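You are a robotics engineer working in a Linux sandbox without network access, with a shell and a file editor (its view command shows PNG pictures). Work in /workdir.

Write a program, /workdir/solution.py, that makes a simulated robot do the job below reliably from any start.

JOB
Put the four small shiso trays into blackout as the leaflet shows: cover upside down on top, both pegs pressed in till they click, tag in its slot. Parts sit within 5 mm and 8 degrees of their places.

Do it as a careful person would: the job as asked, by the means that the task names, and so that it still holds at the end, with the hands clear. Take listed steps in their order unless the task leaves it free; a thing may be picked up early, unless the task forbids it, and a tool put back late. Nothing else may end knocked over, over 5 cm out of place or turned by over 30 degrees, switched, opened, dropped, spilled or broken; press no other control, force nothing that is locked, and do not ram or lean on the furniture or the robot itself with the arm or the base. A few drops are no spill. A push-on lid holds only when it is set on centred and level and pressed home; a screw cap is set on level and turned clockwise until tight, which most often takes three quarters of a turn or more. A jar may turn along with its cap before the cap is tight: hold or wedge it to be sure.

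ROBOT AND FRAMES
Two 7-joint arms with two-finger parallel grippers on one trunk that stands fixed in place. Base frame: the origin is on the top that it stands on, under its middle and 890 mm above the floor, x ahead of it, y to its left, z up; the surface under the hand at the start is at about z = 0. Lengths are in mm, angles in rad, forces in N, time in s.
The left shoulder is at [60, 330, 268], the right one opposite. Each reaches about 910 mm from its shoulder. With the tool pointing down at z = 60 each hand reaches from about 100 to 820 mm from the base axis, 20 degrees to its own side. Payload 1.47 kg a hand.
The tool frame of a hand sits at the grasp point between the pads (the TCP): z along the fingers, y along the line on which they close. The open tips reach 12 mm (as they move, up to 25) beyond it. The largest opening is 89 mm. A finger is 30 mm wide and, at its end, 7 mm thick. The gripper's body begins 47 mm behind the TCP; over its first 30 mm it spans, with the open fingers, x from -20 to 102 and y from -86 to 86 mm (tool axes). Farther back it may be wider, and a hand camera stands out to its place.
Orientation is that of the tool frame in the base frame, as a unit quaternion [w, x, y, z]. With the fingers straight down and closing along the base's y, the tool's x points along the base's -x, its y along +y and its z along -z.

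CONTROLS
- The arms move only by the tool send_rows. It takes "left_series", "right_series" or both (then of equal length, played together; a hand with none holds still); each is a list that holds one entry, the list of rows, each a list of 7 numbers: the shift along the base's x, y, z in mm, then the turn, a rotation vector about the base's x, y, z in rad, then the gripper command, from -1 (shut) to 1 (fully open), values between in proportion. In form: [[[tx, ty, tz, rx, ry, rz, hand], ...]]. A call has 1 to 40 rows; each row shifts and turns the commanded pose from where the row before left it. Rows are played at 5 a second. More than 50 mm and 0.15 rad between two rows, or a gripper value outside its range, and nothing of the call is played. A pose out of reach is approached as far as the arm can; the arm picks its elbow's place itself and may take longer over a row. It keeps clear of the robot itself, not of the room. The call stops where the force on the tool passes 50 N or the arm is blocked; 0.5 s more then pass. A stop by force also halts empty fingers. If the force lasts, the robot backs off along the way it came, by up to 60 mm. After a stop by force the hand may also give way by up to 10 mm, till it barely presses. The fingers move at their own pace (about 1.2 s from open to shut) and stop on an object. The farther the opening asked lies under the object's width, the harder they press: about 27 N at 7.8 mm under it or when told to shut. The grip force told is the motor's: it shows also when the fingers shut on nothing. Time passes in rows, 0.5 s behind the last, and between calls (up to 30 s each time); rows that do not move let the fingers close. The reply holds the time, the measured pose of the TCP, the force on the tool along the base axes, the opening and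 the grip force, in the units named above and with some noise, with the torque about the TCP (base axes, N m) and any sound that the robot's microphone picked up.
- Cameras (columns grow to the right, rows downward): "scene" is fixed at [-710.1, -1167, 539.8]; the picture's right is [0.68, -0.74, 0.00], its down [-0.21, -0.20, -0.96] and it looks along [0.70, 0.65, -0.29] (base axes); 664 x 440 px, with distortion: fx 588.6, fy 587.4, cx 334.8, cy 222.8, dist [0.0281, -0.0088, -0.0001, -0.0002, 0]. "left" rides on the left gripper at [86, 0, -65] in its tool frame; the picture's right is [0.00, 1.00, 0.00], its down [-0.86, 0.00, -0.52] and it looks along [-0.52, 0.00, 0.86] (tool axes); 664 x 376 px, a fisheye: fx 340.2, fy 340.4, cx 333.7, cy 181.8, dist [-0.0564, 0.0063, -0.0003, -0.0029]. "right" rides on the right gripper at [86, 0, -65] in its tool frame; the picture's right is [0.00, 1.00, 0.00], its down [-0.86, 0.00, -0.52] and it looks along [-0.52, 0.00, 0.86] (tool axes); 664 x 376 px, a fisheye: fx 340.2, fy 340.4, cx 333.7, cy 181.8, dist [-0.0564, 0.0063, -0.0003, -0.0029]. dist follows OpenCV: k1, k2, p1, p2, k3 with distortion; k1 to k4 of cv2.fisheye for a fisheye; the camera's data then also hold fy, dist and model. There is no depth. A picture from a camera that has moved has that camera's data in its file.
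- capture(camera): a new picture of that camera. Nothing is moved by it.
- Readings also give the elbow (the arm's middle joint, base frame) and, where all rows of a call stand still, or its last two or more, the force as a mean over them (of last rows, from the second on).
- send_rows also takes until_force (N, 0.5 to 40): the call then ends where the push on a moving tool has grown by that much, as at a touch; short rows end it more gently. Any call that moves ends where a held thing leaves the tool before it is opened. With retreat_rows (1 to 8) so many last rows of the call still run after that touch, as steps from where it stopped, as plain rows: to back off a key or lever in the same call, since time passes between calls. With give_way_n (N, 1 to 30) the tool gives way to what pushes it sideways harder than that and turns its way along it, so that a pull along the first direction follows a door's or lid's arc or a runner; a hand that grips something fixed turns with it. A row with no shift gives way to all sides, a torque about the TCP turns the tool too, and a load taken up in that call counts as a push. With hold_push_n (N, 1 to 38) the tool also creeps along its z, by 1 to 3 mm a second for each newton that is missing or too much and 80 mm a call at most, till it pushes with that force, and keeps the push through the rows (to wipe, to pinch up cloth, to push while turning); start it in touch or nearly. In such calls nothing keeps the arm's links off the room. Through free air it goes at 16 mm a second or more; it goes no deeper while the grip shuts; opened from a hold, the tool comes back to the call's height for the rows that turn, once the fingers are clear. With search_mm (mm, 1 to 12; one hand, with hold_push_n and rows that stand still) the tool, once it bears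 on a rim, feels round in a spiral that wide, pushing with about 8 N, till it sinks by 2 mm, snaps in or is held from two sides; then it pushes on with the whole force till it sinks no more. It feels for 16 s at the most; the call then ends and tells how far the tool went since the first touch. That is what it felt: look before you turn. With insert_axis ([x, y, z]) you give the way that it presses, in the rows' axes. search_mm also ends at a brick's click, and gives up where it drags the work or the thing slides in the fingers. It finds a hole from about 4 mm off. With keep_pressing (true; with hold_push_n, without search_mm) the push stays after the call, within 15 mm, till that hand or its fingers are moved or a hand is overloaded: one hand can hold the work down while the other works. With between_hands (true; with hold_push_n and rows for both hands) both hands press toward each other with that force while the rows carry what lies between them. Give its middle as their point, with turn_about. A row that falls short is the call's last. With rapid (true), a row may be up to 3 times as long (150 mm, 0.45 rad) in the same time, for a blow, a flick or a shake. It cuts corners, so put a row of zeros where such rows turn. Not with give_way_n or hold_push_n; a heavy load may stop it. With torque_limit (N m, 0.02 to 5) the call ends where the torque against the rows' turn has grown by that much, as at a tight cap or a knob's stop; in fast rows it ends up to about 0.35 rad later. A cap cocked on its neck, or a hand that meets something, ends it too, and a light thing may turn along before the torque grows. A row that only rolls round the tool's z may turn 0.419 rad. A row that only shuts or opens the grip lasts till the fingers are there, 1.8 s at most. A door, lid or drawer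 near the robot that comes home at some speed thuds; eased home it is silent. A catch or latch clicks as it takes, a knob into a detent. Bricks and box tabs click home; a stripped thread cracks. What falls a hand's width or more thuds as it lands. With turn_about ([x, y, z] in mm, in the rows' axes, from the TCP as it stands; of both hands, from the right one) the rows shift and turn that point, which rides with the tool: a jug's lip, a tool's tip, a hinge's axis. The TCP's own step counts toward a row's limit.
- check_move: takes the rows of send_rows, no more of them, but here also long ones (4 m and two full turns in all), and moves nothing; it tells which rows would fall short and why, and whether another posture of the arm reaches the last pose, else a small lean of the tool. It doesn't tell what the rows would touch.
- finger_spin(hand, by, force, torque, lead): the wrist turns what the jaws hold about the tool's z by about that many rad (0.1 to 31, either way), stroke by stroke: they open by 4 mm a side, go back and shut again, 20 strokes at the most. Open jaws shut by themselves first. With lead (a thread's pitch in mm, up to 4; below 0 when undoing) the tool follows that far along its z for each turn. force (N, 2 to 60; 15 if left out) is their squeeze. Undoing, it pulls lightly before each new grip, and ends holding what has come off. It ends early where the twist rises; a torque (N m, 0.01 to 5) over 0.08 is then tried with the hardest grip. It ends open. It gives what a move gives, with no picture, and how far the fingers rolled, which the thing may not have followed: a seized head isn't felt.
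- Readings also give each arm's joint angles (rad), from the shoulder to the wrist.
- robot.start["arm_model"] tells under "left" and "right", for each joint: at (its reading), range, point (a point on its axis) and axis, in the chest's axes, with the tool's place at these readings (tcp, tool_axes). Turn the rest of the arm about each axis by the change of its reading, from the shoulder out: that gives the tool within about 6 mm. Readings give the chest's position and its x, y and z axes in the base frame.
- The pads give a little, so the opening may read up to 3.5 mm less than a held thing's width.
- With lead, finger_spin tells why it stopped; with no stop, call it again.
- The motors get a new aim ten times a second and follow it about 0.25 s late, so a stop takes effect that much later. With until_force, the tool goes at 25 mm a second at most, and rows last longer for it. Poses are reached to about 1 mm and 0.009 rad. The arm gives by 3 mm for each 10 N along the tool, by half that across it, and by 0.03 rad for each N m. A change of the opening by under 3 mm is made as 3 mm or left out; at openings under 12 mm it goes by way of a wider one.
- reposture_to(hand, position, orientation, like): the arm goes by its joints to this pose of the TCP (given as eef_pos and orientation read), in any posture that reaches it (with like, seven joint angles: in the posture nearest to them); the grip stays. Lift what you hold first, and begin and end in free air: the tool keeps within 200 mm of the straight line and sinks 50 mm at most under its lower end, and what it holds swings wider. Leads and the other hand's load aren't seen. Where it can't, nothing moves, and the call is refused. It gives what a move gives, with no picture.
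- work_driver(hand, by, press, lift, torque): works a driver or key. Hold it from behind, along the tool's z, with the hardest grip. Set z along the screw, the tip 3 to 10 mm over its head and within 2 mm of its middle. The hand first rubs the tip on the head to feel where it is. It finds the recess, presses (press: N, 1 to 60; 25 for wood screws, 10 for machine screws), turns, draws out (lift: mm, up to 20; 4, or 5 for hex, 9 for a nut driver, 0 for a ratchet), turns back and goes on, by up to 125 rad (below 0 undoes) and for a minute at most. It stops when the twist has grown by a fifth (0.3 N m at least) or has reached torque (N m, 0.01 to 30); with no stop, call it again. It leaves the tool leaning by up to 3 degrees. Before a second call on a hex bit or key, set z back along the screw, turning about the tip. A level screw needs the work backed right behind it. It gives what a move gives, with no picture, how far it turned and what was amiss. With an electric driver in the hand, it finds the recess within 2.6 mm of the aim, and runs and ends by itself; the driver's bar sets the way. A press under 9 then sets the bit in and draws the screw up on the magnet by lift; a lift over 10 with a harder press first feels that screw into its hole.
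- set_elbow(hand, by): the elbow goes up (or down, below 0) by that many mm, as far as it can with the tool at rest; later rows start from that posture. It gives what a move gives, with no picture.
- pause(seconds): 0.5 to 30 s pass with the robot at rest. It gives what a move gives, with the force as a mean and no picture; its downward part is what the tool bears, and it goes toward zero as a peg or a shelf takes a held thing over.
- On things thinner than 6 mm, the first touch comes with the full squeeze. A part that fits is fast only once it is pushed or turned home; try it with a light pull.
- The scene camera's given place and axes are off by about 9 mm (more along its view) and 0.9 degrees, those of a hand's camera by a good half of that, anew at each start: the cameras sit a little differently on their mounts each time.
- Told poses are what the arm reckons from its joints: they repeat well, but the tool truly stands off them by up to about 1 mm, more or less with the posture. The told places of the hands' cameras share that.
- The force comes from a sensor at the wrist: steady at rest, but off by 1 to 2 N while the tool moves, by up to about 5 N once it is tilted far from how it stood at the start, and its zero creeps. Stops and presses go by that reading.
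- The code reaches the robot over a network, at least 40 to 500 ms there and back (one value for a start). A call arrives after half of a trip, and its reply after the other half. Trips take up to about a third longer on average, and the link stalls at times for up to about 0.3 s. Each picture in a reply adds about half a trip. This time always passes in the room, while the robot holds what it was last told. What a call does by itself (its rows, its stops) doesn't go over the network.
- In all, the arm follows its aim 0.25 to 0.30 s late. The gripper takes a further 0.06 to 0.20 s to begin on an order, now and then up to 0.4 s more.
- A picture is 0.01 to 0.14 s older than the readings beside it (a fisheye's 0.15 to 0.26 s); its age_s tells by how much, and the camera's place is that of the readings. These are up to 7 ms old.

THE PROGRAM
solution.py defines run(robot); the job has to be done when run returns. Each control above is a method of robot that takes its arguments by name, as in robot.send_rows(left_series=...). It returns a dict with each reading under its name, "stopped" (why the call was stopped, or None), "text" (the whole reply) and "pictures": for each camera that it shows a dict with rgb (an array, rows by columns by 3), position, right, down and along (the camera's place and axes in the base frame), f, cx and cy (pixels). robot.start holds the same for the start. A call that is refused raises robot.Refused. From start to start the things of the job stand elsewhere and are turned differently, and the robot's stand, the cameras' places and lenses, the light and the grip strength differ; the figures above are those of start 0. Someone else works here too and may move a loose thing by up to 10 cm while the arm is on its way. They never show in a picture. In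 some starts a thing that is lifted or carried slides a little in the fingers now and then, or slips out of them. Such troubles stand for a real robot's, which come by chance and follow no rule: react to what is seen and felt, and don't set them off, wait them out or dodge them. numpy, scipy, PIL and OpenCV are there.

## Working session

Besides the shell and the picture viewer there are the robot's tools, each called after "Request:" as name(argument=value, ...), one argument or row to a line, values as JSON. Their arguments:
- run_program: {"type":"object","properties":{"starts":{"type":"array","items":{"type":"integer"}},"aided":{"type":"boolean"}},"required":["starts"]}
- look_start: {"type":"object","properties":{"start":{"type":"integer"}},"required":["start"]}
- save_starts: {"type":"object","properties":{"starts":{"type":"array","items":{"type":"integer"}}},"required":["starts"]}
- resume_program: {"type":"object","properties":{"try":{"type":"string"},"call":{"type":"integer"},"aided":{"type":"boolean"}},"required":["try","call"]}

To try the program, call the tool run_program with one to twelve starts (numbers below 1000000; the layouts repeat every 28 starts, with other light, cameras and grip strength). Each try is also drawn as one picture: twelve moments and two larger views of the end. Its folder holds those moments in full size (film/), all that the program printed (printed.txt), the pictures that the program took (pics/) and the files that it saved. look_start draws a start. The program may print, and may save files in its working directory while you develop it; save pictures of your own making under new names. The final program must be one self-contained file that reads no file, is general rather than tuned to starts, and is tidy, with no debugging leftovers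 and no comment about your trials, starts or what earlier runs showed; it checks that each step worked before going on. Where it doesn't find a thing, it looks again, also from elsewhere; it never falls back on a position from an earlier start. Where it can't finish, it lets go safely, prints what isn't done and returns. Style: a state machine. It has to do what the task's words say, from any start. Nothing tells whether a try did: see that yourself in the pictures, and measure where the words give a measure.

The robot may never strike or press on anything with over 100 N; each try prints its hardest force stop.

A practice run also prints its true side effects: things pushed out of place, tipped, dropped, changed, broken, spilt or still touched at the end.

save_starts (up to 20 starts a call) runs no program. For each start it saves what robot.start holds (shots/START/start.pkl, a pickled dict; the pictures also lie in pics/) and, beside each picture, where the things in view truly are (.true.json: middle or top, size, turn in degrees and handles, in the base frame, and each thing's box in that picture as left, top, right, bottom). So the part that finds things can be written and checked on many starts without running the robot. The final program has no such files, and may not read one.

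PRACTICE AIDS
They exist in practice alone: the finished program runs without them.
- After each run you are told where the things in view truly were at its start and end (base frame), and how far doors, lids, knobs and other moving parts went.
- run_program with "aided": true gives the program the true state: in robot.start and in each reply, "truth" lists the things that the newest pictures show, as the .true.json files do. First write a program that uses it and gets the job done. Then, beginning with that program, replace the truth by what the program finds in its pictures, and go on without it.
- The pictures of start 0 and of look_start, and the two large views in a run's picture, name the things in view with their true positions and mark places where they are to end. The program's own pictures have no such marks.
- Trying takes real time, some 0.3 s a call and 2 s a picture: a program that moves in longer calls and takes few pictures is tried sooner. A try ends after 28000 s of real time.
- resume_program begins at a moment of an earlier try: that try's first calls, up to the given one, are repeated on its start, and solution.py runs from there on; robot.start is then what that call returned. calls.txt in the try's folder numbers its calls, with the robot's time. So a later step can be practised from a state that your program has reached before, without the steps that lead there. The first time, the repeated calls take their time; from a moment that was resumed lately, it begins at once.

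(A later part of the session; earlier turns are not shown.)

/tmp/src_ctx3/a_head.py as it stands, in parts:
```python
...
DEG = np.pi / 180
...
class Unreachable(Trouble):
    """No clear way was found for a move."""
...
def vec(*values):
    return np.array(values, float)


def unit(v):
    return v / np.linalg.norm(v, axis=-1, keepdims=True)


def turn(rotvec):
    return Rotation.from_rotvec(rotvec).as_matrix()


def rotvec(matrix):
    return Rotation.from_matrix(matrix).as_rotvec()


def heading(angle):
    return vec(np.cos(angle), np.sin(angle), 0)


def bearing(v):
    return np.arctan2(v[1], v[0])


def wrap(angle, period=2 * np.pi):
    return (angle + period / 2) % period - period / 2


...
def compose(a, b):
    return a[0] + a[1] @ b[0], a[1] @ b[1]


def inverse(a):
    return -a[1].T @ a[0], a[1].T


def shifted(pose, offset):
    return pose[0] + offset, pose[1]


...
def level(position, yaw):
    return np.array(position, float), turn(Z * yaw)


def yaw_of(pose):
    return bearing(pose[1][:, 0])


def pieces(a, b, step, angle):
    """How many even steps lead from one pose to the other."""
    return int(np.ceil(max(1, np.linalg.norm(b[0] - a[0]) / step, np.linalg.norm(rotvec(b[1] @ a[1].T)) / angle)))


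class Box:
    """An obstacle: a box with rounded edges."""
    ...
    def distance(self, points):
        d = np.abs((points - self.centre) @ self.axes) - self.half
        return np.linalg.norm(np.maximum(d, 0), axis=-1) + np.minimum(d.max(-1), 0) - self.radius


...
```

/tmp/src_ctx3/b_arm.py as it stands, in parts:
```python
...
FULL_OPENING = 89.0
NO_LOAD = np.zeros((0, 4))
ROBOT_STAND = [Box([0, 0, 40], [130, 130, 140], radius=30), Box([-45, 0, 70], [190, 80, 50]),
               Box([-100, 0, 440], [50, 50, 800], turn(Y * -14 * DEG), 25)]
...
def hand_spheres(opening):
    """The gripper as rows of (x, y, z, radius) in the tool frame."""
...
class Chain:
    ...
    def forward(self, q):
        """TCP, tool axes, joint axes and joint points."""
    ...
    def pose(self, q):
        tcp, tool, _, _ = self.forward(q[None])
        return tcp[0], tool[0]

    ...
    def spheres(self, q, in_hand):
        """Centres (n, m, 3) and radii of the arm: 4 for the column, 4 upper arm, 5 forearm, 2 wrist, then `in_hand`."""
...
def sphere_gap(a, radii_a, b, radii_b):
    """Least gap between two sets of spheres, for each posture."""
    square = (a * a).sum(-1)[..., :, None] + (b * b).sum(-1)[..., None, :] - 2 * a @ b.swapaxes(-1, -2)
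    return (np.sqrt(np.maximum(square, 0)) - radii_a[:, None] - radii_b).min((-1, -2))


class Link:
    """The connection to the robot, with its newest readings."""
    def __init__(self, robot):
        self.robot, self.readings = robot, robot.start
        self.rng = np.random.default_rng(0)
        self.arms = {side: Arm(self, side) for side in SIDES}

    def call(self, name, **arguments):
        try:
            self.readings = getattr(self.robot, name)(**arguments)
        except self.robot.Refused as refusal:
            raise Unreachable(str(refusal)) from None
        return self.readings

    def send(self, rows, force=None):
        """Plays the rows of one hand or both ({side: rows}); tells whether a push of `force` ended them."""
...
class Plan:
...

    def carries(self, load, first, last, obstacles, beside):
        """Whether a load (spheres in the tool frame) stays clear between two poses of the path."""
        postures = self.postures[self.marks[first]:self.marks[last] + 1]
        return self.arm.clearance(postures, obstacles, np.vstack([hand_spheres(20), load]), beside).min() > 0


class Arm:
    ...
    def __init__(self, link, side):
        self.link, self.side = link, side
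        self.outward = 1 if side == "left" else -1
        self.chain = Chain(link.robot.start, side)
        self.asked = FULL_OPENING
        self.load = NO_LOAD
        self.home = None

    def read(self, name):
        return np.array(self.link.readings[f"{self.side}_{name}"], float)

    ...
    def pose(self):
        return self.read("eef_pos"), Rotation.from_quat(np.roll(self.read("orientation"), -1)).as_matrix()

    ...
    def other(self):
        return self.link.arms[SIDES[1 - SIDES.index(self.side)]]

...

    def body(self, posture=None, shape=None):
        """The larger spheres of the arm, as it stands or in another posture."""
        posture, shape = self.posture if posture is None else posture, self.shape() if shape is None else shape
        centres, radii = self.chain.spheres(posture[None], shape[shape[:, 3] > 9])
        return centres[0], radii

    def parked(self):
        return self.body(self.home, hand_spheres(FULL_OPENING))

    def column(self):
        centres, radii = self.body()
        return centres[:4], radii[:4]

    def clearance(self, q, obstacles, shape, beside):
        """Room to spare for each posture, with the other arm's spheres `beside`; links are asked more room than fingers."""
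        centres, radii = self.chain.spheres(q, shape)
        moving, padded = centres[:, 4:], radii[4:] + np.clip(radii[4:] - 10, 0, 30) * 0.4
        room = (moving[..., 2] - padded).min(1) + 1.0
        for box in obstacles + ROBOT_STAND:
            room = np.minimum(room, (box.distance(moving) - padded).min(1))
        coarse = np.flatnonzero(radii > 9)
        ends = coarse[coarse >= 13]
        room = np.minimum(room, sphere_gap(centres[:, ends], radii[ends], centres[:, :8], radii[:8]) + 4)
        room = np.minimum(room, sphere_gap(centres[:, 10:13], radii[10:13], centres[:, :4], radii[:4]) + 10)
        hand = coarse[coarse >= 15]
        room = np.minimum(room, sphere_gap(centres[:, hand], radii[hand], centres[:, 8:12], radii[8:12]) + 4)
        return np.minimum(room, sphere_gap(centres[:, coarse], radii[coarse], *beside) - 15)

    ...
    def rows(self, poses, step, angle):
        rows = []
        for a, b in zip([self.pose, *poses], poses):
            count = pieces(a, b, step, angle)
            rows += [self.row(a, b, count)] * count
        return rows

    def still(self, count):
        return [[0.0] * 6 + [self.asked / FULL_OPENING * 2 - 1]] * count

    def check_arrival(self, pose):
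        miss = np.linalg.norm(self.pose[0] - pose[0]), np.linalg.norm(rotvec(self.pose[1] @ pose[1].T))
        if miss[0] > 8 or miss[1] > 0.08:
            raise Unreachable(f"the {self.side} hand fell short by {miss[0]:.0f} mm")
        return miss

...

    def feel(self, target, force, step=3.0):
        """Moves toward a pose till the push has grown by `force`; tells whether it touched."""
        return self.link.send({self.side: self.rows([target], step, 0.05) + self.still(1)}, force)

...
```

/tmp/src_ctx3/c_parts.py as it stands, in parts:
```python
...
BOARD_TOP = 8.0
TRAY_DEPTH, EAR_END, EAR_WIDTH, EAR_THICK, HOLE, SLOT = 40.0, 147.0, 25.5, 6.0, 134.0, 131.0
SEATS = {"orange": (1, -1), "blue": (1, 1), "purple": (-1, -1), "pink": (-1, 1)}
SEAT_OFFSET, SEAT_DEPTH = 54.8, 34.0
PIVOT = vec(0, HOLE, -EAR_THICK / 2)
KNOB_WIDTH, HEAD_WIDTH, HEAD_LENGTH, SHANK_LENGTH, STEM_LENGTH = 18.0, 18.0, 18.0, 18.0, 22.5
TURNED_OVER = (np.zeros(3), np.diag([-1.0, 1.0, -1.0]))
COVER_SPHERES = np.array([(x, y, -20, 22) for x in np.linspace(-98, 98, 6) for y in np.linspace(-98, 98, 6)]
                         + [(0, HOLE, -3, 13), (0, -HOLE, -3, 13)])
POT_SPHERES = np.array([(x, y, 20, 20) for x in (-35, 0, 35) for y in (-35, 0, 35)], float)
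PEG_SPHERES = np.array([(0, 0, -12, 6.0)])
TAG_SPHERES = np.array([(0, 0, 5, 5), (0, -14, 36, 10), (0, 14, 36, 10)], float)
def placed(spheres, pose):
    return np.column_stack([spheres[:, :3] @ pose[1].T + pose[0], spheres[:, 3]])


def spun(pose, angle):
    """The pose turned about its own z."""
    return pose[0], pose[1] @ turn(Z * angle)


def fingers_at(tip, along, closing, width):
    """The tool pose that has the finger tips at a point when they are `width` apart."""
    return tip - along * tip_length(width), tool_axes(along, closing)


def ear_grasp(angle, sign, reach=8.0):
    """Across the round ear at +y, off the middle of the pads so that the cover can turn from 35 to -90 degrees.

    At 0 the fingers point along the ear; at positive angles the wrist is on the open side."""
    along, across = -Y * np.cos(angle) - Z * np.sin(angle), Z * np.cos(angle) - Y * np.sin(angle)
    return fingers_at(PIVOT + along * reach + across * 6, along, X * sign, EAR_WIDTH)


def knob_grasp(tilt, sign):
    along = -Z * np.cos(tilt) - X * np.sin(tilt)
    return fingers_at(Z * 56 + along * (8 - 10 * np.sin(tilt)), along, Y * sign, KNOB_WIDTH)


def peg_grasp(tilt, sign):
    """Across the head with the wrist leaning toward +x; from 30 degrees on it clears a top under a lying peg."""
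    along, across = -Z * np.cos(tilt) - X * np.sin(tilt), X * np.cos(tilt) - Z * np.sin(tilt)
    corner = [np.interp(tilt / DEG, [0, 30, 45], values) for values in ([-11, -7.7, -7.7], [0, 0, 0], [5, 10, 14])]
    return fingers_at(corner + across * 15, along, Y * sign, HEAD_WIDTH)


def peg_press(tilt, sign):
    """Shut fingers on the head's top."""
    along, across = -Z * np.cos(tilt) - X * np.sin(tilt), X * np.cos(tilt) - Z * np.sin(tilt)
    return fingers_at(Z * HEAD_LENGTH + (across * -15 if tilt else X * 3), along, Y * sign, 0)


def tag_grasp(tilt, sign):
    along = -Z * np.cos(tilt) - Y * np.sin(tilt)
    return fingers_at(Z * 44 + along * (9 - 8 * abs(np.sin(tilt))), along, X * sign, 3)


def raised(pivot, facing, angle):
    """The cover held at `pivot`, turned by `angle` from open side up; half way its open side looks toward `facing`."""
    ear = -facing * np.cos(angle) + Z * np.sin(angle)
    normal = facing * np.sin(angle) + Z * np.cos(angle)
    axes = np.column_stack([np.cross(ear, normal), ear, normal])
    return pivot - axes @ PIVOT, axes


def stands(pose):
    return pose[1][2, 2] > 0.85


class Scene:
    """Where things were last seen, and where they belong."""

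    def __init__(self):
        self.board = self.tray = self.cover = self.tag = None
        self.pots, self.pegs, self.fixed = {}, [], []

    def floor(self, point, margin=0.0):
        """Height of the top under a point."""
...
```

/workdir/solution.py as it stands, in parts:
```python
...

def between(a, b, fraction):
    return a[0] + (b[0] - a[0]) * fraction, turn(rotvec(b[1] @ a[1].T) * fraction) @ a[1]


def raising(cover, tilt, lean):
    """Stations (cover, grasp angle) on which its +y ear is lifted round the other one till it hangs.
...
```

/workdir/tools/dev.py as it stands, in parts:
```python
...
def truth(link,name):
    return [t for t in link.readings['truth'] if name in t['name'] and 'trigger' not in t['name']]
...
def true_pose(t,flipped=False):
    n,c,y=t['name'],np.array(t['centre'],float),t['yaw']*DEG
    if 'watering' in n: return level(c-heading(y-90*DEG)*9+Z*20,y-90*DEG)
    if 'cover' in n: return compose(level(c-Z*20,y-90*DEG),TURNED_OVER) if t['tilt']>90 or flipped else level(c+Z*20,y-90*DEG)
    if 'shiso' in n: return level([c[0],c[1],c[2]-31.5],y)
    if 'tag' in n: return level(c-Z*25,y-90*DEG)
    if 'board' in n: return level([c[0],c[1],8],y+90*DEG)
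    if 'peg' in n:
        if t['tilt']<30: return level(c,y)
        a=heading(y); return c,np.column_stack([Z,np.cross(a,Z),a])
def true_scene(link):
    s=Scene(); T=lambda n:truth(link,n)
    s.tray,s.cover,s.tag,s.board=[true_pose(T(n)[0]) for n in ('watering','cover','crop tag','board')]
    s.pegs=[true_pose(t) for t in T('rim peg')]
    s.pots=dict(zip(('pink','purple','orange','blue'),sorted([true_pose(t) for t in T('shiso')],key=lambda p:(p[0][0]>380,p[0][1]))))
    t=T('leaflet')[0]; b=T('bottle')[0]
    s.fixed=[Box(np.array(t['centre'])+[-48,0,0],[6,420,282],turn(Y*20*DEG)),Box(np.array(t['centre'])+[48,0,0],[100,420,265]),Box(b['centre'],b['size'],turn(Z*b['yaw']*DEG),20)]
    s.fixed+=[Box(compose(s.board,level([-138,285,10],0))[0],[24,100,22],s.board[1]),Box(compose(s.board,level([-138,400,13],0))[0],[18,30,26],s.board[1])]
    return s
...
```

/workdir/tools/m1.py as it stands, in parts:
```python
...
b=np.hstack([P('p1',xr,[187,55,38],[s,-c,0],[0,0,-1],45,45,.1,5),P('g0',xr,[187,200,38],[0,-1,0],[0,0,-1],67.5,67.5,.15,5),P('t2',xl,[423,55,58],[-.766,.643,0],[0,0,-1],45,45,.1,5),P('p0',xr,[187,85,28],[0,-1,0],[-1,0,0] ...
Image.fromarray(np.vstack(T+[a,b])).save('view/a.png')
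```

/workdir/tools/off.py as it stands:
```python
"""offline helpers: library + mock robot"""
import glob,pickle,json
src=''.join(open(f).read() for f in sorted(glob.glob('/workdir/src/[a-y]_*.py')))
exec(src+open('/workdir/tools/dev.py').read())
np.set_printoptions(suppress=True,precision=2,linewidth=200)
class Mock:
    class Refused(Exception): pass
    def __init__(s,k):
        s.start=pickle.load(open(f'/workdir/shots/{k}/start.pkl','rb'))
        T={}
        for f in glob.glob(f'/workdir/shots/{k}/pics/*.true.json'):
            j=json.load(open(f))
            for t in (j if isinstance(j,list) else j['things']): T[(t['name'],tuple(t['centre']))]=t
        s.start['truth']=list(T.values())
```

```bash
cd /workdir; python3 - <<'E'
import re
s=open('src/b_arm.py').read()
s=s.replace('''NO_LOAD = np.zeros((0, 4))
''','''PARKED = vec(0.1, -0.75, -1.05, 1.95, -0.6, 1.85, -1.2)
NO_LOAD = np.zeros((0, 4))
''')
s=s.replace('''        self.robot, self.readings = robot, robot.start
''','''        self.robot, self.readings, self.sounds = robot, robot.start, []
''')
s=s.replace('''            raise Unreachable(str(refusal)) from None
        return self.readings
''','''            raise Unreachable(str(refusal)) from None
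        self.sounds += [line for line in self.readings["text"].splitlines() if line.startswith("heard")]
        return self.readings
''')
s=s.replace('''        self.load = NO_LOAD
        self.home = None
''','''        self.load = NO_LOAD
''')
s=s.replace('''        self.outward = 1 if side == "left" else -1
''','')
a=s.index('    def body(self'); b=s.index('    def clearance(self')
s=s[:a]+'''    def body(self, posture=None, shape=None):
        """The larger spheres of the arm, as it stands or in another posture, with the housings of its shoulder."""
        posture, shape = self.posture if posture is None else posture, self.shape() if shape is None else shape
        (centres,), radii = self.chain.spheres(posture[None], shape[shape[:, 3] > 9])
        across = self.chain.forward(posture[None])[2][0, 1]
        housings = [centres[k] + across * offset for k, offset in ((3, 68), (3, -68), (4, 58), (4, -58))]
        return np.vstack([centres, housings]), np.r_[radii[:3] + 10, radii[3:], [56] * 4]

    def parked(self):
        return self.body(PARKED, hand_spheres(FULL_OPENING))

'''+s[b:]
s=s.replace('''        hand = coarse[coarse >= 15]
''','''        room = np.minimum(room, sphere_gap(centres[:, 15:], radii[15:], centres[:, :3], radii[:3]) - 32)
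        hand = coarse[coarse >= 15]
''')
a=s.index('    def check_arrival(self'); b=s.index('    def feel(self')
s=s[:a]+'''    def miss(self, pose):
        """How far the tool is off a pose, with 0.01 rad counted as a millimetre."""
        return max(np.linalg.norm(self.pose[0] - pose[0]), 100 * np.linalg.norm(rotvec(self.pose[1] @ pose[1].T)))

    def move(self, *poses, step=40.0, angle=0.14, within=4.0):
        """Follows the poses in straight lines, corrects the end once if need be, and checks that the tool arrived."""
        self.link.send({self.side: self.rows(poses, step, angle) + self.still(2)})
        if within < self.miss(poses[-1]) < 25:
            self.link.send({self.side: self.rows(poses[-1:], step, angle) + self.still(2)})
        if self.miss(poses[-1]) > 7:
            raise Unreachable(f"the {self.side} hand fell short of its aim")

'''+s[b:]
open('src/b_arm.py','w').write(s)

s=open('src/c_parts.py').read()
a=s.index('class Scene:')
s=s[:a]+'''def kind(name):
    return "pot" if name in SEATS else name.split()[0]


SHELL = [((0, 0, -6), (240, 240, 12), 3), ((0, 0, -14), (218, 218, 28), 6), ((0, 0, -20), (210, 210, 40), 6)]
BULK = {"board": [((0, 0, -4), (320, 920, 8), 0), ((-138, 285, 10), (26, 102, 22), 0), ((-138, 400, 13), (20, 32, 26), 0)],
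        "leaflet": [((100, 0, 50), (225, 450, 100), 0), ((115, 0, 90), (190, 450, 180), 0), ((130, 0, 140), (150, 450, 280), 0)],
        "bottle": [((0, 0, 100), (104, 104, 280), 40)],
        "tray": SHELL, "cover": SHELL,
        "pot": [((0, 0, 22), (107, 107, 44), 8), ((0, 0, 50), (18, 18, 26), 4)],
        "peg": [((0, 0, 9), (18, 18, 18), 5), ((0, 0, -9), (8, 8, 18), 3)],
        "tag": [((0, 0, 36), (4, 46, 28), 0)]}


class Scene(dict):
    """The pose of each thing as last seen, and where the parts belong."""

    def floor(self, point, margin=0.0):
        """Height of the top under a point."""
        inside = np.abs((point - self["board"][0]) @ self["board"][1])[:2] < vec(160, 460) + margin
        return BOARD_TOP if inside.all() else 0.0

    def seat(self, colour):
        return compose(self["tray"], level([*vec(*SEATS[colour]) * SEAT_OFFSET, -SEAT_DEPTH], 0))

    def lid(self):
        return compose(self["tray"], TURNED_OVER)

    def hole(self, end):
        """The pose of a peg that is home; its x points away from the tray."""
        return compose(self["tray"], level([0, end * HOLE, EAR_THICK], end * 90 * DEG))

    def slot(self):
        return compose(self["tray"], level([SLOT, 0, -STEM_LENGTH], 0))

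    def obstacles(self, *without):
        """Boxes for all things but the named ones; "ears" names the ears of tray and cover."""
        shapes = [(self[name], box) for name in self if name not in without for box in BULK[kind(name)]]
        if "ears" not in without:
            shapes += [(self[name], ((0, 0, -3), (25, 292, 6), 0)) for name in ("tray", "cover") if name in self and name not in without]
        return [Box(pose[0] + pose[1] @ centre, size, pose[1], radius) for pose, (centre, size, radius) in shapes]
'''
s=s.replace('''PIVOT = vec(''','''PEGS = ("peg 1", "peg 2")
PIVOT = vec(''')
a=s.index('def peg_grasp'); b=s.index('def peg_press')
s=s[:a]+'''def peg_grasp(tilt, sign):
    """Across the head with the wrist leaning toward +x; from 30 degrees on it clears a top under a lying peg."""
    along, across = -Z * np.cos(tilt) - X * np.sin(tilt), X * np.cos(tilt) - Z * np.sin(tilt)
    corner = [np.interp(tilt / DEG, [0, 30, 45, 60, 90], values) for values in ([-12] + [-7.2] * 4, [0] * 5, [4, 9, 12, 20, 24])]
    return fingers_at(corner + across * 15, along, Y * sign, HEAD_WIDTH)


'''+s[b:]
s=s.replace('''def ear_grasp(angle, sign, reach=8.0):
    """Across the round ear at +y, off the middle of the pads so that the cover can turn from 35 to -90 degrees.
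''','''def ear_grasp(angle, sign, reach=8.0, offset=6.0):
    """Across the round ear at +y; set off the middle of the pads, it lets the cover turn from 35 to -90 degrees.
''').replace('across * 6, along, X * sign, EAR_WIDTH','across * offset, along, X * sign, EAR_WIDTH')
open('src/c_parts.py','w').write(s)
E
cat > src/f_plans.py <<'E'


# ---------------------------------------------------------------- planning the steps
# The choice of each option is a function that gives its path for the scene as last seen.

OPENINGS = {"pot": 44, "cover": 40, "peg": 29, "tag": 20}
LOADS = {"pot": POT_SPHERES, "cover": COVER_SPHERES, "peg": PEG_SPHERES, "tag": TAG_SPHERES}
READY, CARRY_HEIGHT, PEG_PROUD = 65.0, 100.0, 8.0
# Pinched by an ear, the cover turns in the fingers under its weight; friction holds it between two angles.
DROOP, HANGING = 64 * DEG, 97 * DEG
# Pinched deep by upright fingers, it sags by this much and locks.
SAG = 20 * DEG
COVER_HANG, TRIP_OVERLAP = EAR_END + HOLE, 5.0
RAISED, TRIPPED = 6, 11


def option(path_of, penalty, *arguments):
    def choice():
        return path_of(*arguments)
    choice.arguments = arguments
    return choice, choice(), penalty


def visit(tool):
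    """Tool poses: ready, at work, withdrawn."""
    return [shifted(tool, Z * READY), tool, shifted(tool, Z * READY)]


def pick_and_place(start, goal, grasp, lift, detour=0.0):
    """Tool poses: ready, grasp, lifted, on the way, over the goal, at the goal, withdrawn."""
    first, last = compose(start, grasp), compose(goal, grasp)
    up, over = (shifted(tool, Z * max(lift - part[0][2], 45)) for tool, part in ((first, start), (last, goal)))
    return [shifted(first, Z * READY), first, up, shifted(between(up, over, 0.5), X * detour), over, last, shifted(last, Z * READY)]


def raising(cover, tilt, lean):
    """Stations (cover, grasp angle) on which its +y ear is lifted round the other one till it hangs.

    The fingers start `tilt` off upright, leaning away from the cover, and end leaning by `lean` toward its open side."""
    up = cover[1][2, 2] > 0
    foot = cover[0] + cover[1] @ (vec(0, -158, -TRAY_DEPTH) if up else vec(0, -EAR_END, 0))
    chord = cover[0] + cover[1] @ PIVOT - foot
    out, slope = unit(chord * [1, 1, 0]), np.arcsin(unit(chord)[2])
    sense, droop = (1, DROOP) if up else (-1, np.pi - HANGING)
    stations = [(cover, sense * (90 * DEG - tilt))]
    for fraction, rise in ((0.35, 0), (0.7, 0), (1, 0), (1, 1)):
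        angle = slope + (droop - slope) * fraction
        pivot = foot + (out * np.cos(angle) + Z * np.sin(angle)) * np.interp(fraction, [0, 1], [np.linalg.norm(chord), COVER_HANG + 12])
        pivot[2] = max(foot[2], BOARD_TOP) + COVER_HANG + 25 if rise else pivot[2]
        stations.append((raised(pivot, -out * sense, angle if up else np.pi - angle), sense * (90 * DEG - tilt - angle)))
    return stations + [(raised(pivot, -out * sense, HANGING), hanging_grasp(lean))]


def hanging_grasp(lean):
    return lean + 90 * DEG - HANGING


def laying(tray, end, lean, tilt):
    """Stations on which the hanging cover trips over the end of one ear of the tray and comes down toward `end`."""
    facing = tray[1][:, 1] * end
    trip, stations = tray[0] - facing * EAR_END, []
    for angle, back in zip(vec(83, 83, 68, 52, 36, 22, 10, 0) * DEG, (22, 0, 0, 0, 0, 0, 0, 0)):
        length = COVER_HANG - np.interp(angle / DEG, [20, 60], [0, TRIP_OVERLAP])
        pivot = trip + (facing * np.cos(angle) + Z * np.sin(angle)) * length + (Z * np.cos(angle) - facing * np.sin(angle)) * EAR_THICK / 2
        grasp = np.interp(angle / DEG, [0, 83], [tilt - 90 * DEG, hanging_grasp(lean)])
        stations.append((raised(pivot - facing * back, facing, np.pi - angle), grasp))
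    return stations


def swing_between(a, b, long_way):
    swing = wrap(bearing(b[1][:, 2]) - bearing(a[1][:, 2]))
    return swing - 2 * np.pi * np.sign(swing) * long_way


def carrying(first, last, long_way, bends, height):
    """Stations between two hanging ones, with the cover's lower end at `height`.

    `bends` has two rows (x, y, turn) by which the way leaves the straight one."""
    (a, angle), (b, _) = first, last
    swing = swing_between(a, b, long_way)
    return [((vec(*(a[0] + (b[0] - a[0]) * f)[:2] + bend[:2], height + EAR_END), turn(Z * (swing * f + bend[2])) @ a[1]), angle)
            for f, bend in zip((0, 1 / 3, 2 / 3, 1), np.pad(bends, ((1, 1), (0, 0))))]


def ear_path(stations, sign):
    poses = [compose(pose, ear_grasp(angle, sign)) for pose, angle in stations]
    return [shifted(poses[0], Z * READY), *poses, shifted(poses[-1], Z * READY)]


def room_for(spheres, obstacles):
    return min((box.distance(spheres[:, :3]) - spheres[:, 3]).min() for box in obstacles)


def cheapest(plans, count=6):
    return list(itertools.islice(plans, count))


class Planner:
    """Finds clear paths for each step, cheapest first."""

    def __init__(self, link, scene):
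        self.link, self.scene = link, scene
        self.arms = list(link.arms.values())

    def either_arm(self, options, obstacles, opening, guesses=8):
        return sorted((p for arm in self.arms for p in arm.plans(options, obstacles, opening, guesses=guesses)), key=lambda p: p.cost)

    def transfers(self, options, obstacles, opening, load_of):
        """The best ways to carry a part along paths from `pick_and_place`."""
        return cheapest(p for p in self.either_arm(options, obstacles, opening) if p.carries(load_of(p), 2, 4, obstacles))

    def view(self, arm, target, distance, azimuths, obstacles):
        """Ways to bring a hand's camera over a point; the azimuth is the side on which the camera rides."""
        def path(azimuth, tilt):
            axes = turn(Z * azimuth) @ turn(Y * -tilt) @ np.diag([1.0, -1.0, -1.0])
            return [(target - axes @ (CAMERA_PLACE + distance * CAMERA_AIM), axes)]

        options = [option(path, abs(tilt - 25) / 25, azimuth, tilt * DEG) for azimuth in azimuths for tilt in (0, 12, 25)]
        return arm.plans(options, obstacles, FULL_OPENING, guesses=16)

    def pot(self, colour):
        scene = self.scene

        def path(azimuth, tilt, sign, quarter, detour):
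            grasp = compose(level([0, 0, 0], azimuth), knob_grasp(tilt, sign))
            return pick_and_place(scene[colour], spun(scene.seat(colour), quarter), grasp, CARRY_HEIGHT, detour)

        def load_of(plan):
            return placed(POT_SPHERES, compose(inverse(plan.path[1]), scene[colour]))

        twist = yaw_of(scene[colour]) - yaw_of(scene["tray"])
        quarters = [q for q in np.arange(4) * 90 * DEG if abs(wrap(q - twist)) < 130 * DEG]
        for tilts, detours in (([0], [0]), ([0, 25 * DEG], [0, 110]), ([0, 25 * DEG, 40 * DEG], [0, 110, 200])):
            options = [option(path, tilt + detour / 400 + 0.2 * abs(wrap(quarter - twist)), azimuth, tilt, sign, quarter, detour)
                       for azimuth in np.arange(0, 360, 30) * DEG for tilt in tilts for sign in ((1, -1) if tilt else (1,))
                       for quarter in quarters for detour in detours]
            plans = self.transfers(options, scene.obstacles(colour), OPENINGS["pot"], load_of)
            if plans and (plans[0].cost < 1.6 or len(tilts) > 1):
                break
        return plans

    def lay_downs(self):
        """Each (arm, sign, lean, end, tilt) with which the hanging cover can be laid on the tray."""
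        obstacles, found = self.scene.obstacles("ears", "cover"), []
        for arm, sign, lean in itertools.product(self.arms, (1, -1), vec(-20, 5, 30) * DEG):
            options = [((end, tilt), ear_path(laying(self.scene["tray"], end, lean, tilt), sign)[1:], 0)
                       for end in (1, -1) for tilt in (0, 25 * DEG)]
            load = placed(COVER_SPHERES, inverse(ear_grasp(hanging_grasp(lean), sign)))
            ways = {p.choice for p in arm.plans(options, obstacles, OPENINGS["cover"], guesses=20) if p.carries(load, 0, 1, [])}
            found += [(arm, sign, lean, *way) for way in sorted(ways)]
        return found

    def raisings(self, covers, arm, sign, lean):
        """Plans to raise the cover from any of these poses; their choice is (index, half turn, tilt)."""
        tilts = vec(55, 65) * DEG if covers[0][1][2, 2] > 0 else vec(0, 25) * DEG
        options = [((k, half, tilt), ear_path(raising(spun(cover, half), tilt, lean), sign)[:-1], tilt - tilts[0])
                   for k, cover in enumerate(covers) for half in (0, np.pi) for tilt in tilts]
        return arm.plans(options, self.scene.obstacles("ears", "cover"), OPENINGS["cover"], guesses=20 if len(covers) == 1 else 4)

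    def cover(self, lay_downs, rounds=8):
        """Ways to raise the cover by an ear till it hangs, carry it over and lay it down the other way up."""
        scene, rng = self.scene, self.link.rng
        obstacles, hindrances = scene.obstacles("ears", "cover"), scene.obstacles("cover") + ROBOT_STAND

        def stations(lean, half, tilt, end, last_tilt, long_way, bends, height):
            rise, fall = raising(spun(scene["cover"], half), tilt, lean), laying(scene["tray"], end, lean, last_tilt)
            return rise + carrying(rise[-1], fall[0], long_way, bends, height) + fall

        def path(sign, *way):
            return ear_path(stations(*way), sign)

        def free(poses):
            swept = [placed(COVER_SPHERES, between(a, b, f)) for a, b in zip(poses, poses[1:]) for f in np.linspace(0, 1, 5)]
            return room_for(np.vstack(swept), hindrances) > 0

        def clear_of_arms(plan):
            sign, lean = plan.choice.arguments[:2]
            return plan.carries(placed(COVER_SPHERES, inverse(ear_grasp(hanging_grasp(lean), sign))), RAISED, TRIPPED, [])

        ends = []
        for grip, falls in itertools.groupby(lay_downs, lambda way: way[:3]):
            rises = sorted({p.choice[1:] for p in self.raisings([scene["cover"]], *grip)})
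            ends += [(*grip, *rise, *fall[3:]) for fall in falls for rise in rises]
        plans = []
        for attempt in range(rounds if ends else 0):
            bends = (rng.normal(0, 1, (2, 3)) * vec(70, 50, 0.4) + vec(30, 0, 0)) * (attempt % 4 > 0)
            options = {arm: [] for arm in self.arms}
            for (arm, sign, *way), long_way in itertools.product(ends, (False, True)):
                for height in (40, 100):
                    poses = [pose for pose, _ in stations(*way, long_way, bends, height)[RAISED - 1:TRIPPED]]
                    swing = abs(swing_between(poses[0], poses[-1], long_way))
                    if swing < 4.8 and free(poses[:-1]):
                        length = sum(np.linalg.norm(a[0] - b[0]) for a, b in zip(poses, poses[1:]))
                        options[arm].append(option(path, swing / 5 + length / 800 + (way[2] + way[4] - 1) * 1.2, sign, *way, long_way, bends, height))
                        break
            for arm in self.arms:
                plans += cheapest(filter(clear_of_arms, arm.plans(options[arm], obstacles, OPENINGS["cover"])), 2)
            if plans and min(p.cost for p in plans) < 2.8 + 0.15 * attempt:
                break
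        return sorted(plans, key=lambda p: p.cost)

    def free_spots(self, name, xs, yaws, room):
        """Poses on the board with room to spare for a part that lies as it does now."""
        scene, part = self.scene, self.scene[name]
        height = BOARD_TOP + (TRAY_DEPTH if name == "cover" else HEAD_WIDTH / 2)
        axes = np.eye(3) if name == "cover" else np.column_stack([Z, -Y, X])
        spots = [compose(scene["board"], (vec(x, y, height - BOARD_TOP), turn(Z * yaw) @ axes))
                 for x in xs for y in np.arange(-420, 421, 60) for yaw in yaws]
        others = scene.obstacles(name, "board") + scene.obstacles(*(n for n in scene if n != "board"))[1:]
        return [spot for spot in spots if room_for(placed(LOADS[kind(name)], spot), others) > room
                and np.linalg.norm(spot[0] - part[0]) + 100 * np.linalg.norm(rotvec(spot[1] @ part[1].T)) > 25]

    def cover_shift(self, lay_downs):
        """Ways to carry the cover, open side up, to a place from which it can be laid on the tray."""
        scene, now = self.scene, self.scene["cover"]
        spots = self.free_spots("cover", (-20, 30), np.arange(0, 180, 22.5) * DEG, 12)
        ease = {}
        for grip in {way[:3] for way in lay_downs} if spots else ():
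            for p in self.raisings(spots, *grip):
                ease[p.choice[0]] = min(p.cost, ease.get(p.choice[0], np.inf))

        def path(k, half, goal_half, sign, lift):
            grasp = ear_grasp(90 * DEG, sign, 11, -3.5)
            return pick_and_place(spun(scene["cover"], half), spun(spots[k], goal_half), grasp, lift)

        def load_of(plan):
            held = inverse(ear_grasp(90 * DEG, plan.choice.arguments[3], 11, -3.5))
            sagging = compose(held, (PIVOT - turn(X * SAG) @ PIVOT, turn(X * SAG)))
            return np.vstack([placed(COVER_SPHERES, held), placed(COVER_SPHERES, sagging)])

        best = sorted(ease, key=lambda k: ease[k] + np.linalg.norm(spots[k][0] - now[0]) / 500)
        for k in best[:14]:
            options = [option(path, abs(wrap(yaw_of(now) + half - yaw_of(spots[k]) - goal_half)) / 3 + lift / 200, k, half, goal_half, sign, lift)
                       for half in (0, np.pi) for goal_half in (0, np.pi) for sign in (1, -1) for lift in (170, 235)]
            plans = self.transfers(options, scene.obstacles("ears", "cover"), OPENINGS["cover"], load_of)
            if plans and Planner(self.link, Scene(scene, cover=spots[k])).cover(lay_downs, 4):
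                return plans
        return []

    def fetch_and_set(self, name, goal, grasps, pick_turns, place_turns):
        """Pairs of plans that take a small part and set it at `goal()`; the arm may change its posture in between.

        `grasps` are pairs (grasp, penalty); the turns are pairs (angle about the part's z, penalty)."""
        scene, pairs = self.scene, []

        def fetch(k, angle):
            return visit(compose(spun(scene[name], angle), grasps[k][0]))

        def deliver(k, angle):
            return visit(compose(spun(goal(), angle), grasps[k][0]))

        obstacles = scene.obstacles(name, "ears")
        for arm in self.arms:
            picks, places = (arm.plans([option(path, cost + grasps[k][1] / 2, k, angle) for k in range(len(grasps)) for angle, cost in turns],
                                       obstacles, OPENINGS[kind(name)]) for path, turns in ((fetch, pick_turns), (deliver, place_turns)))
            for k in range(len(grasps)):
                pairs += itertools.product(*(cheapest((p for p in plans if p.choice.arguments[0] == k), 3) for plans in (picks, places)))
        return sorted(pairs, key=lambda pair: pair[0].cost + pair[1].cost + 0.1 * np.abs(pair[0].exit - pair[1].entry).max())

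    def peg(self, name, end):
        """Ways to stand a peg in a hole."""
        upright = stands(self.scene[name])
        tilts = ((0, 0), (22, 0.7), (45, 1.5)) if upright else ((32, 0), (45, 0), (60, 1))
        grasps = [(peg_grasp(tilt * DEG, sign), cost) for tilt, cost in tilts for sign in (1, -1)]
        pick_turns = [(angle * DEG, 0) for angle in (range(0, 360, 30) if upright else [0])]
        place_turns = [(angle * DEG, abs(angle) / 60) for angle in range(-100, 101, 20)]
        return self.fetch_and_set(name, lambda: shifted(self.scene.hole(end), Z * PEG_PROUD), grasps, pick_turns, place_turns)

    def peg_shift(self, name, end):
        """Ways to move a lying peg to a place from which it can be stood in a hole."""
        spots = self.free_spots(name, (-40, 40), np.arange(0, 360, 90) * DEG, 70)
        grasps = [(peg_grasp(tilt * DEG, sign), abs(tilt - 90) / 40) for tilt in (90, 60, 45) for sign in (1, -1)]
        for spot in sorted(spots, key=lambda spot: np.linalg.norm(spot[0] - self.scene["tray"][0]))[:24]:
            pairs = self.fetch_and_set(name, lambda: spot, grasps, [(0, 0)], [(0, 0)])
            if pairs and Planner(self.link, Scene(self.scene, **{name: spot})).peg(name, end):
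                return pairs
        return []

    def press(self, name, end):
        """Ways to press on the head of a peg that stands in its hole."""
        def path(azimuth, tilt, sign):
            return visit(compose(spun(self.scene.hole(end), azimuth), peg_press(tilt, sign)))

        options = [option(path, tilt / 15, azimuth * DEG, tilt * DEG, sign)
                   for azimuth in range(-120, 121, 30) for tilt in (0, 20, 40) for sign in (1, -1)]
        return cheapest(self.either_arm(options, self.scene.obstacles(name), 0))

    def tag(self):
        grasps = [(tag_grasp(tilt * DEG, sign), tilt / 30) for tilt in (0, 20, 35, 50, 62) for sign in (1, -1)]
        return self.fetch_and_set("tag", self.scene.slot, grasps, [(0, 0), (np.pi, 0)], [(0, 0), (np.pi, 0)])
E
python3 - <<'E'
s=open('/workdir/src/a_head.py').read()
s=s.replace('''def pieces(a, b''','''def between(a, b, fraction):
    return a[0] + (b[0] - a[0]) * fraction, turn(rotvec(b[1] @ a[1].T) * fraction) @ a[1]


def pieces(a, b''')
open('/workdir/src/a_head.py','w').write(s)
s=open('/workdir/src/b_arm.py').read()
s=s.replace("def carries(self, load, first, last, obstacles, beside):","def carries(self, load, first, last, obstacles):").replace("np.vstack([hand_spheres(20), load]), beside).min() > 0","np.vstack([hand_spheres(20), load]), self.arm.other.parked()).min() > 0")
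s=s.replace('''NO_LOAD = np''','''CAMERA_PLACE, CAMERA_AIM = vec(86, 0, -65), vec(-np.sin(25 * DEG), 0, np.cos(25 * DEG))
NO_LOAD = np''')
open('/workdir/src/b_arm.py','w').write(s)
s=open('/workdir/tools/dev.py').read()
a=s.index('def true_scene')
s=s[:a]+'''def true_scene(link):
    s=Scene(); T=lambda n:truth(link,n)
    for k,n in (('tray','watering'),('cover','cover'),('tag','crop tag'),('board','board')): s[k]=true_pose(T(n)[0])
    s.update(zip(PEGS,[true_pose(t) for t in T('rim peg')]))
    s.update(zip(('pink','purple','orange','blue'),sorted([true_pose(t) for t in T('shiso')],key=lambda p:(p[0][0]>380,p[0][1]))))
    s['leaflet']=true_pose(T('leaflet')[0]); s['bottle']=true_pose(T('bottle')[0])
    return s
'''
s=s.replace("    if 'peg' in n:","    if 'leaflet' in n: return level((c-heading(y+90*DEG)*97)*[1,1,0],y+90*DEG)\n    if 'bottle' in n: return level(c*[1,1,0],0)\n    if 'peg' in n:")
open('/workdir/tools/dev.py','w').write(s)
E
cat > /tmp/t5.py <<'E'
exec(open('/workdir/tools/off.py').read())
import sys
def c(ps): return f'{ps[0].arm.side[0]}{ps[0].cost:.1f}' if ps else 'NONE'
def c2(ps): return f'{ps[0][0].arm.side[0]}{ps[0][0].cost+ps[0][1].cost:.1f}k{ps[0][0].choice.arguments[0]}s{ps[0][1].choice.arguments[1]/DEG:.0f}' if ps else 'NONE'
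what=sys.argv[1]
for k in map(int,sys.argv[2:]):
    t0=time.process_time()
    link=Link(Mock(k)); s=true_scene(link); P=Planner(link,s)
    for a in link.arms.values(): link.readings=dict(link.readings,**{a.side+'_joint angles':PARKED})
    out=[]
    for col in SEATS:
        if 'p' in what: out.append(c(P.pot(col)))
        s[col]=s.seat(col)
    if 'c' in what:
        ld=P.lay_downs(); r=P.cover(ld); out.append(f"lay {''.join(sorted({w[0].side[0] for w in ld}))}{len(ld)} cover "+c(r))
        if not r:
            r=P.cover_shift(ld); out.append('shift '+c(r)+(f' {r[0].path[5][0]} {r[0].choice.arguments}' if r else ''))
    s['cover']=s.lid()
    if 's' in what:
        for n in PEGS:
            rs=[P.peg(n,e) for e in (1,-1)]
            out.append(('S' if stands(s[n]) else 'L')+':'+'/'.join(c2(r) if r else ('~'+c2(P.peg_shift(n,e)) if not stands(s[n]) else 'NONE') for r,e in zip(rs,(1,-1))))
        s.update(zip(PEGS,[s.hole(1),s.hole(-1)]))
        out.append('press '+c(P.press(PEGS[0],1))+' '+c(P.press(PEGS[1],-1))); out.append('tag '+c2(P.tag()))
    print(k,*out,f't {time.process_time()-t0:.0f}',flush=True)
E
export OMP_NUM_THREADS=1; (timeout 550 python3 /tmp/t5.py s $(seq 0 2 27) > /tmp/o1.txt 2>&1 & timeout 550 python3 /tmp/t5.py s $(seq 1 2 27) > /tmp/o2.txt 2>&1; wait); sort -n /tmp/o1.txt /tmp/o2.txt
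```

```text
0 L:~r3.3k0s0/~r3.3k0s0 L:~NONE/~NONE press r0.6 l0.3 tag l2.4k1s180 t 10
1 L:~NONE/~NONE L:~NONE/~NONE press r0.6 r0.3 tag l2.8k1s180 t 14
2 S:r1.1k0s0/r0.8k1s0 L:r2.5k5s0/r3.2k5s0 press r0.5 r0.3 tag r3.6k0s180 t 4
3 S:r1.0k0s0/r0.7k1s0 S:r0.9k0s0/r0.8k1s0 press r0.5 r0.3 tag l2.6k1s180 t 5
4 S:r1.9k0s-40/r1.3k0s0 L:~NONE/l4.8k4s-60 press r0.3 l0.3 tag NONE t 15
5 S:r0.8k1s0/r1.4k0s0 L:~NONE/~NONE press l0.3 r1.0 tag r1.8k0s0 t 9
6 S:l1.5k1s0/r1.2k0s-20 L:~NONE/~NONE press l0.3 r0.3 tag NONE t 8
7 S:l3.7k3s40/l3.8k2s0 L:~r2.7k1s0/~r3.0k1s0 press r0.3 r0.3 tag l4.3k0s0 t 6
8 L:~NONE/~NONE L:~r3.0k1s0/~r3.4k0s0 press r0.6 l0.3 tag r2.5k1s180 t 10
9 S:r1.2k0s0/l1.0k0s0 L:r3.1k5s20/l2.5k5s0 press r0.5 r0.3 tag r2.9k0s0 t 4
10 L:r3.3k4s0/r3.6k4s0 L:~r6.0k1s0/~r5.4k1s0 press r0.5 r0.3 tag r2.9k1s0 t 4
11 S:r1.0k0s0/r0.7k1s0 S:r0.9k0s0/r0.8k1s0 press r0.5 r0.3 tag l2.6k1s180 t 5
12 S:l1.7k1s0/r1.0k0s0 L:~NONE/~NONE press l0.3 r0.3 tag NONE t 9
13 S:r1.2k0s0/l2.9k0s-20 L:~NONE/~r2.2k0s0 press r0.3 l1.2 tag r2.6k0s0 t 18
14 S:r0.9k0s0/r0.9k1s0 L:~NONE/~NONE press r0.4 l0.3 tag r2.7k0s180 t 10
15 S:r1.6k0s20/r1.0k1s0 L:r4.1k4s20/r5.5k5s0 press r0.6 r0.3 tag l2.7k1s180 t 4
16 S:r1.0k1s0/r1.3k0s0 S:r0.9k1s0/r1.4k0s0 press r0.3 r0.7 tag r1.9k1s180 t 5
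17 L:~NONE/~NONE L:~NONE/~NONE press l0.3 l3.6 tag l2.2k0s180 t 10
18 S:l1.5k1s0/r1.2k1s20 L:r2.1k2s0/l4.0k3s60 press l0.3 r0.3 tag NONE t 3
19 L:~NONE/~NONE S:l1.9k1s0/l2.0k0s0 press l0.3 l0.6 tag l2.8k1s0 t 6
20 S:r0.9k0s0/r0.8k1s0 L:~l3.1k0s0/~l3.0k0s0 press r0.3 l0.3 tag NONE t 5
21 L:~NONE/~NONE L:~r3.9k1s0/~r3.4k1s0 press r0.7 r0.3 tag l2.7k1s180 t 10
22 L:~r3.2k1s0/~r3.1k1s0 L:r3.7k5s0/l3.4k5s0 press r0.5 l0.3 tag r2.9k1s0 t 4
23 L:r2.9k5s0/l3.1k5s0 L:~r3.1k1s0/~r3.1k1s0 press r0.3 l0.3 tag NONE t 5
24 L:~NONE/~NONE L:~NONE/~NONE press r0.5 r0.3 tag r2.9k1s0 t 16
25 S:l1.6k1s0/l1.9k0s0 S:l1.8k1s0/l1.8k0s0 press r0.3 l0.5 tag l2.7k0s180 t 4
26 L:r4.0k5s0/~NONE L:l2.6k1s-20/~NONE press l0.3 r0.3 tag r1.9k0s0 t 17
27 L:r2.8k3s0/l2.7k3s0 L:r1.7k3s0/r1.7k3s0 press r0.4 l0.3 tag r2.9k0s180 t 3
```

```bash
cd /workdir; cat > /tmp/l3.py <<'E'
exec(open('/workdir/tools/off.py').read())
W=np.full((4*400,7*220,3),255,np.uint8)
for k in range(28):
    link=Link(Mock(k)); s=true_scene(link); inv=inverse(s['board'])
    im=np.full((400,220,3),255,np.uint8)
    def px(p): p=compose(inv,(p,np.eye(3)))[0]; return (int((p[0]+240)*1.0),int((430-p[1])*0.9999))
    def poly(pose,pts,col): cv2.polylines(im,[np.array([px(pose[0]+pose[1]@vec(*p)) for p in pts])],True,col,1,cv2.LINE_AA)
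    rect=lambda x,y,a,b:[(x-a,y-b,0),(x+a,y-b,0),(x+a,y+b,0),(x-a,y+b,0)]
    poly(s['board'],rect(0,0,160,460),(150,150,150)); poly(s['board'],rect(-138,285,12,50),(0,0,0)); poly(s['board'],rect(-138,400,9,15),(0,0,0))
    poly(s['tray'],rect(0,0,119,119),(0,160,0)); poly(s['tray'],rect(0,0,12,147),(0,160,0)); poly(s['tray'],rect(129,0,9,10),(0,160,0))
    for c in SEATS: poly(s[c],rect(0,0,53,53),(255,0,255))
    for n in PEGS:
        p=s[n]
        if stands(p): cv2.circle(im,px(p[0]),9,(0,140,255),1)
        else: poly(p,[(0,9,18),(0,-9,18),(0,-9,0),(0,-3.5,0),(0,-3.5,-18),(0,3.5,-18),(0,3.5,0),(0,9,0)],(0,0,255))
    cv2.putText(im,str(k),(5,15),0,.5,(0,0,0)); cv2.rectangle(im,(0,0),(219,399),(200,200,200))
    W[k//7*400:k//7*400+400,k%7*220:k%7*220+220]=im
cv2.imwrite('view/a.png',W)
E
python3 /tmp/l3.py
```

```text
(no output)
```

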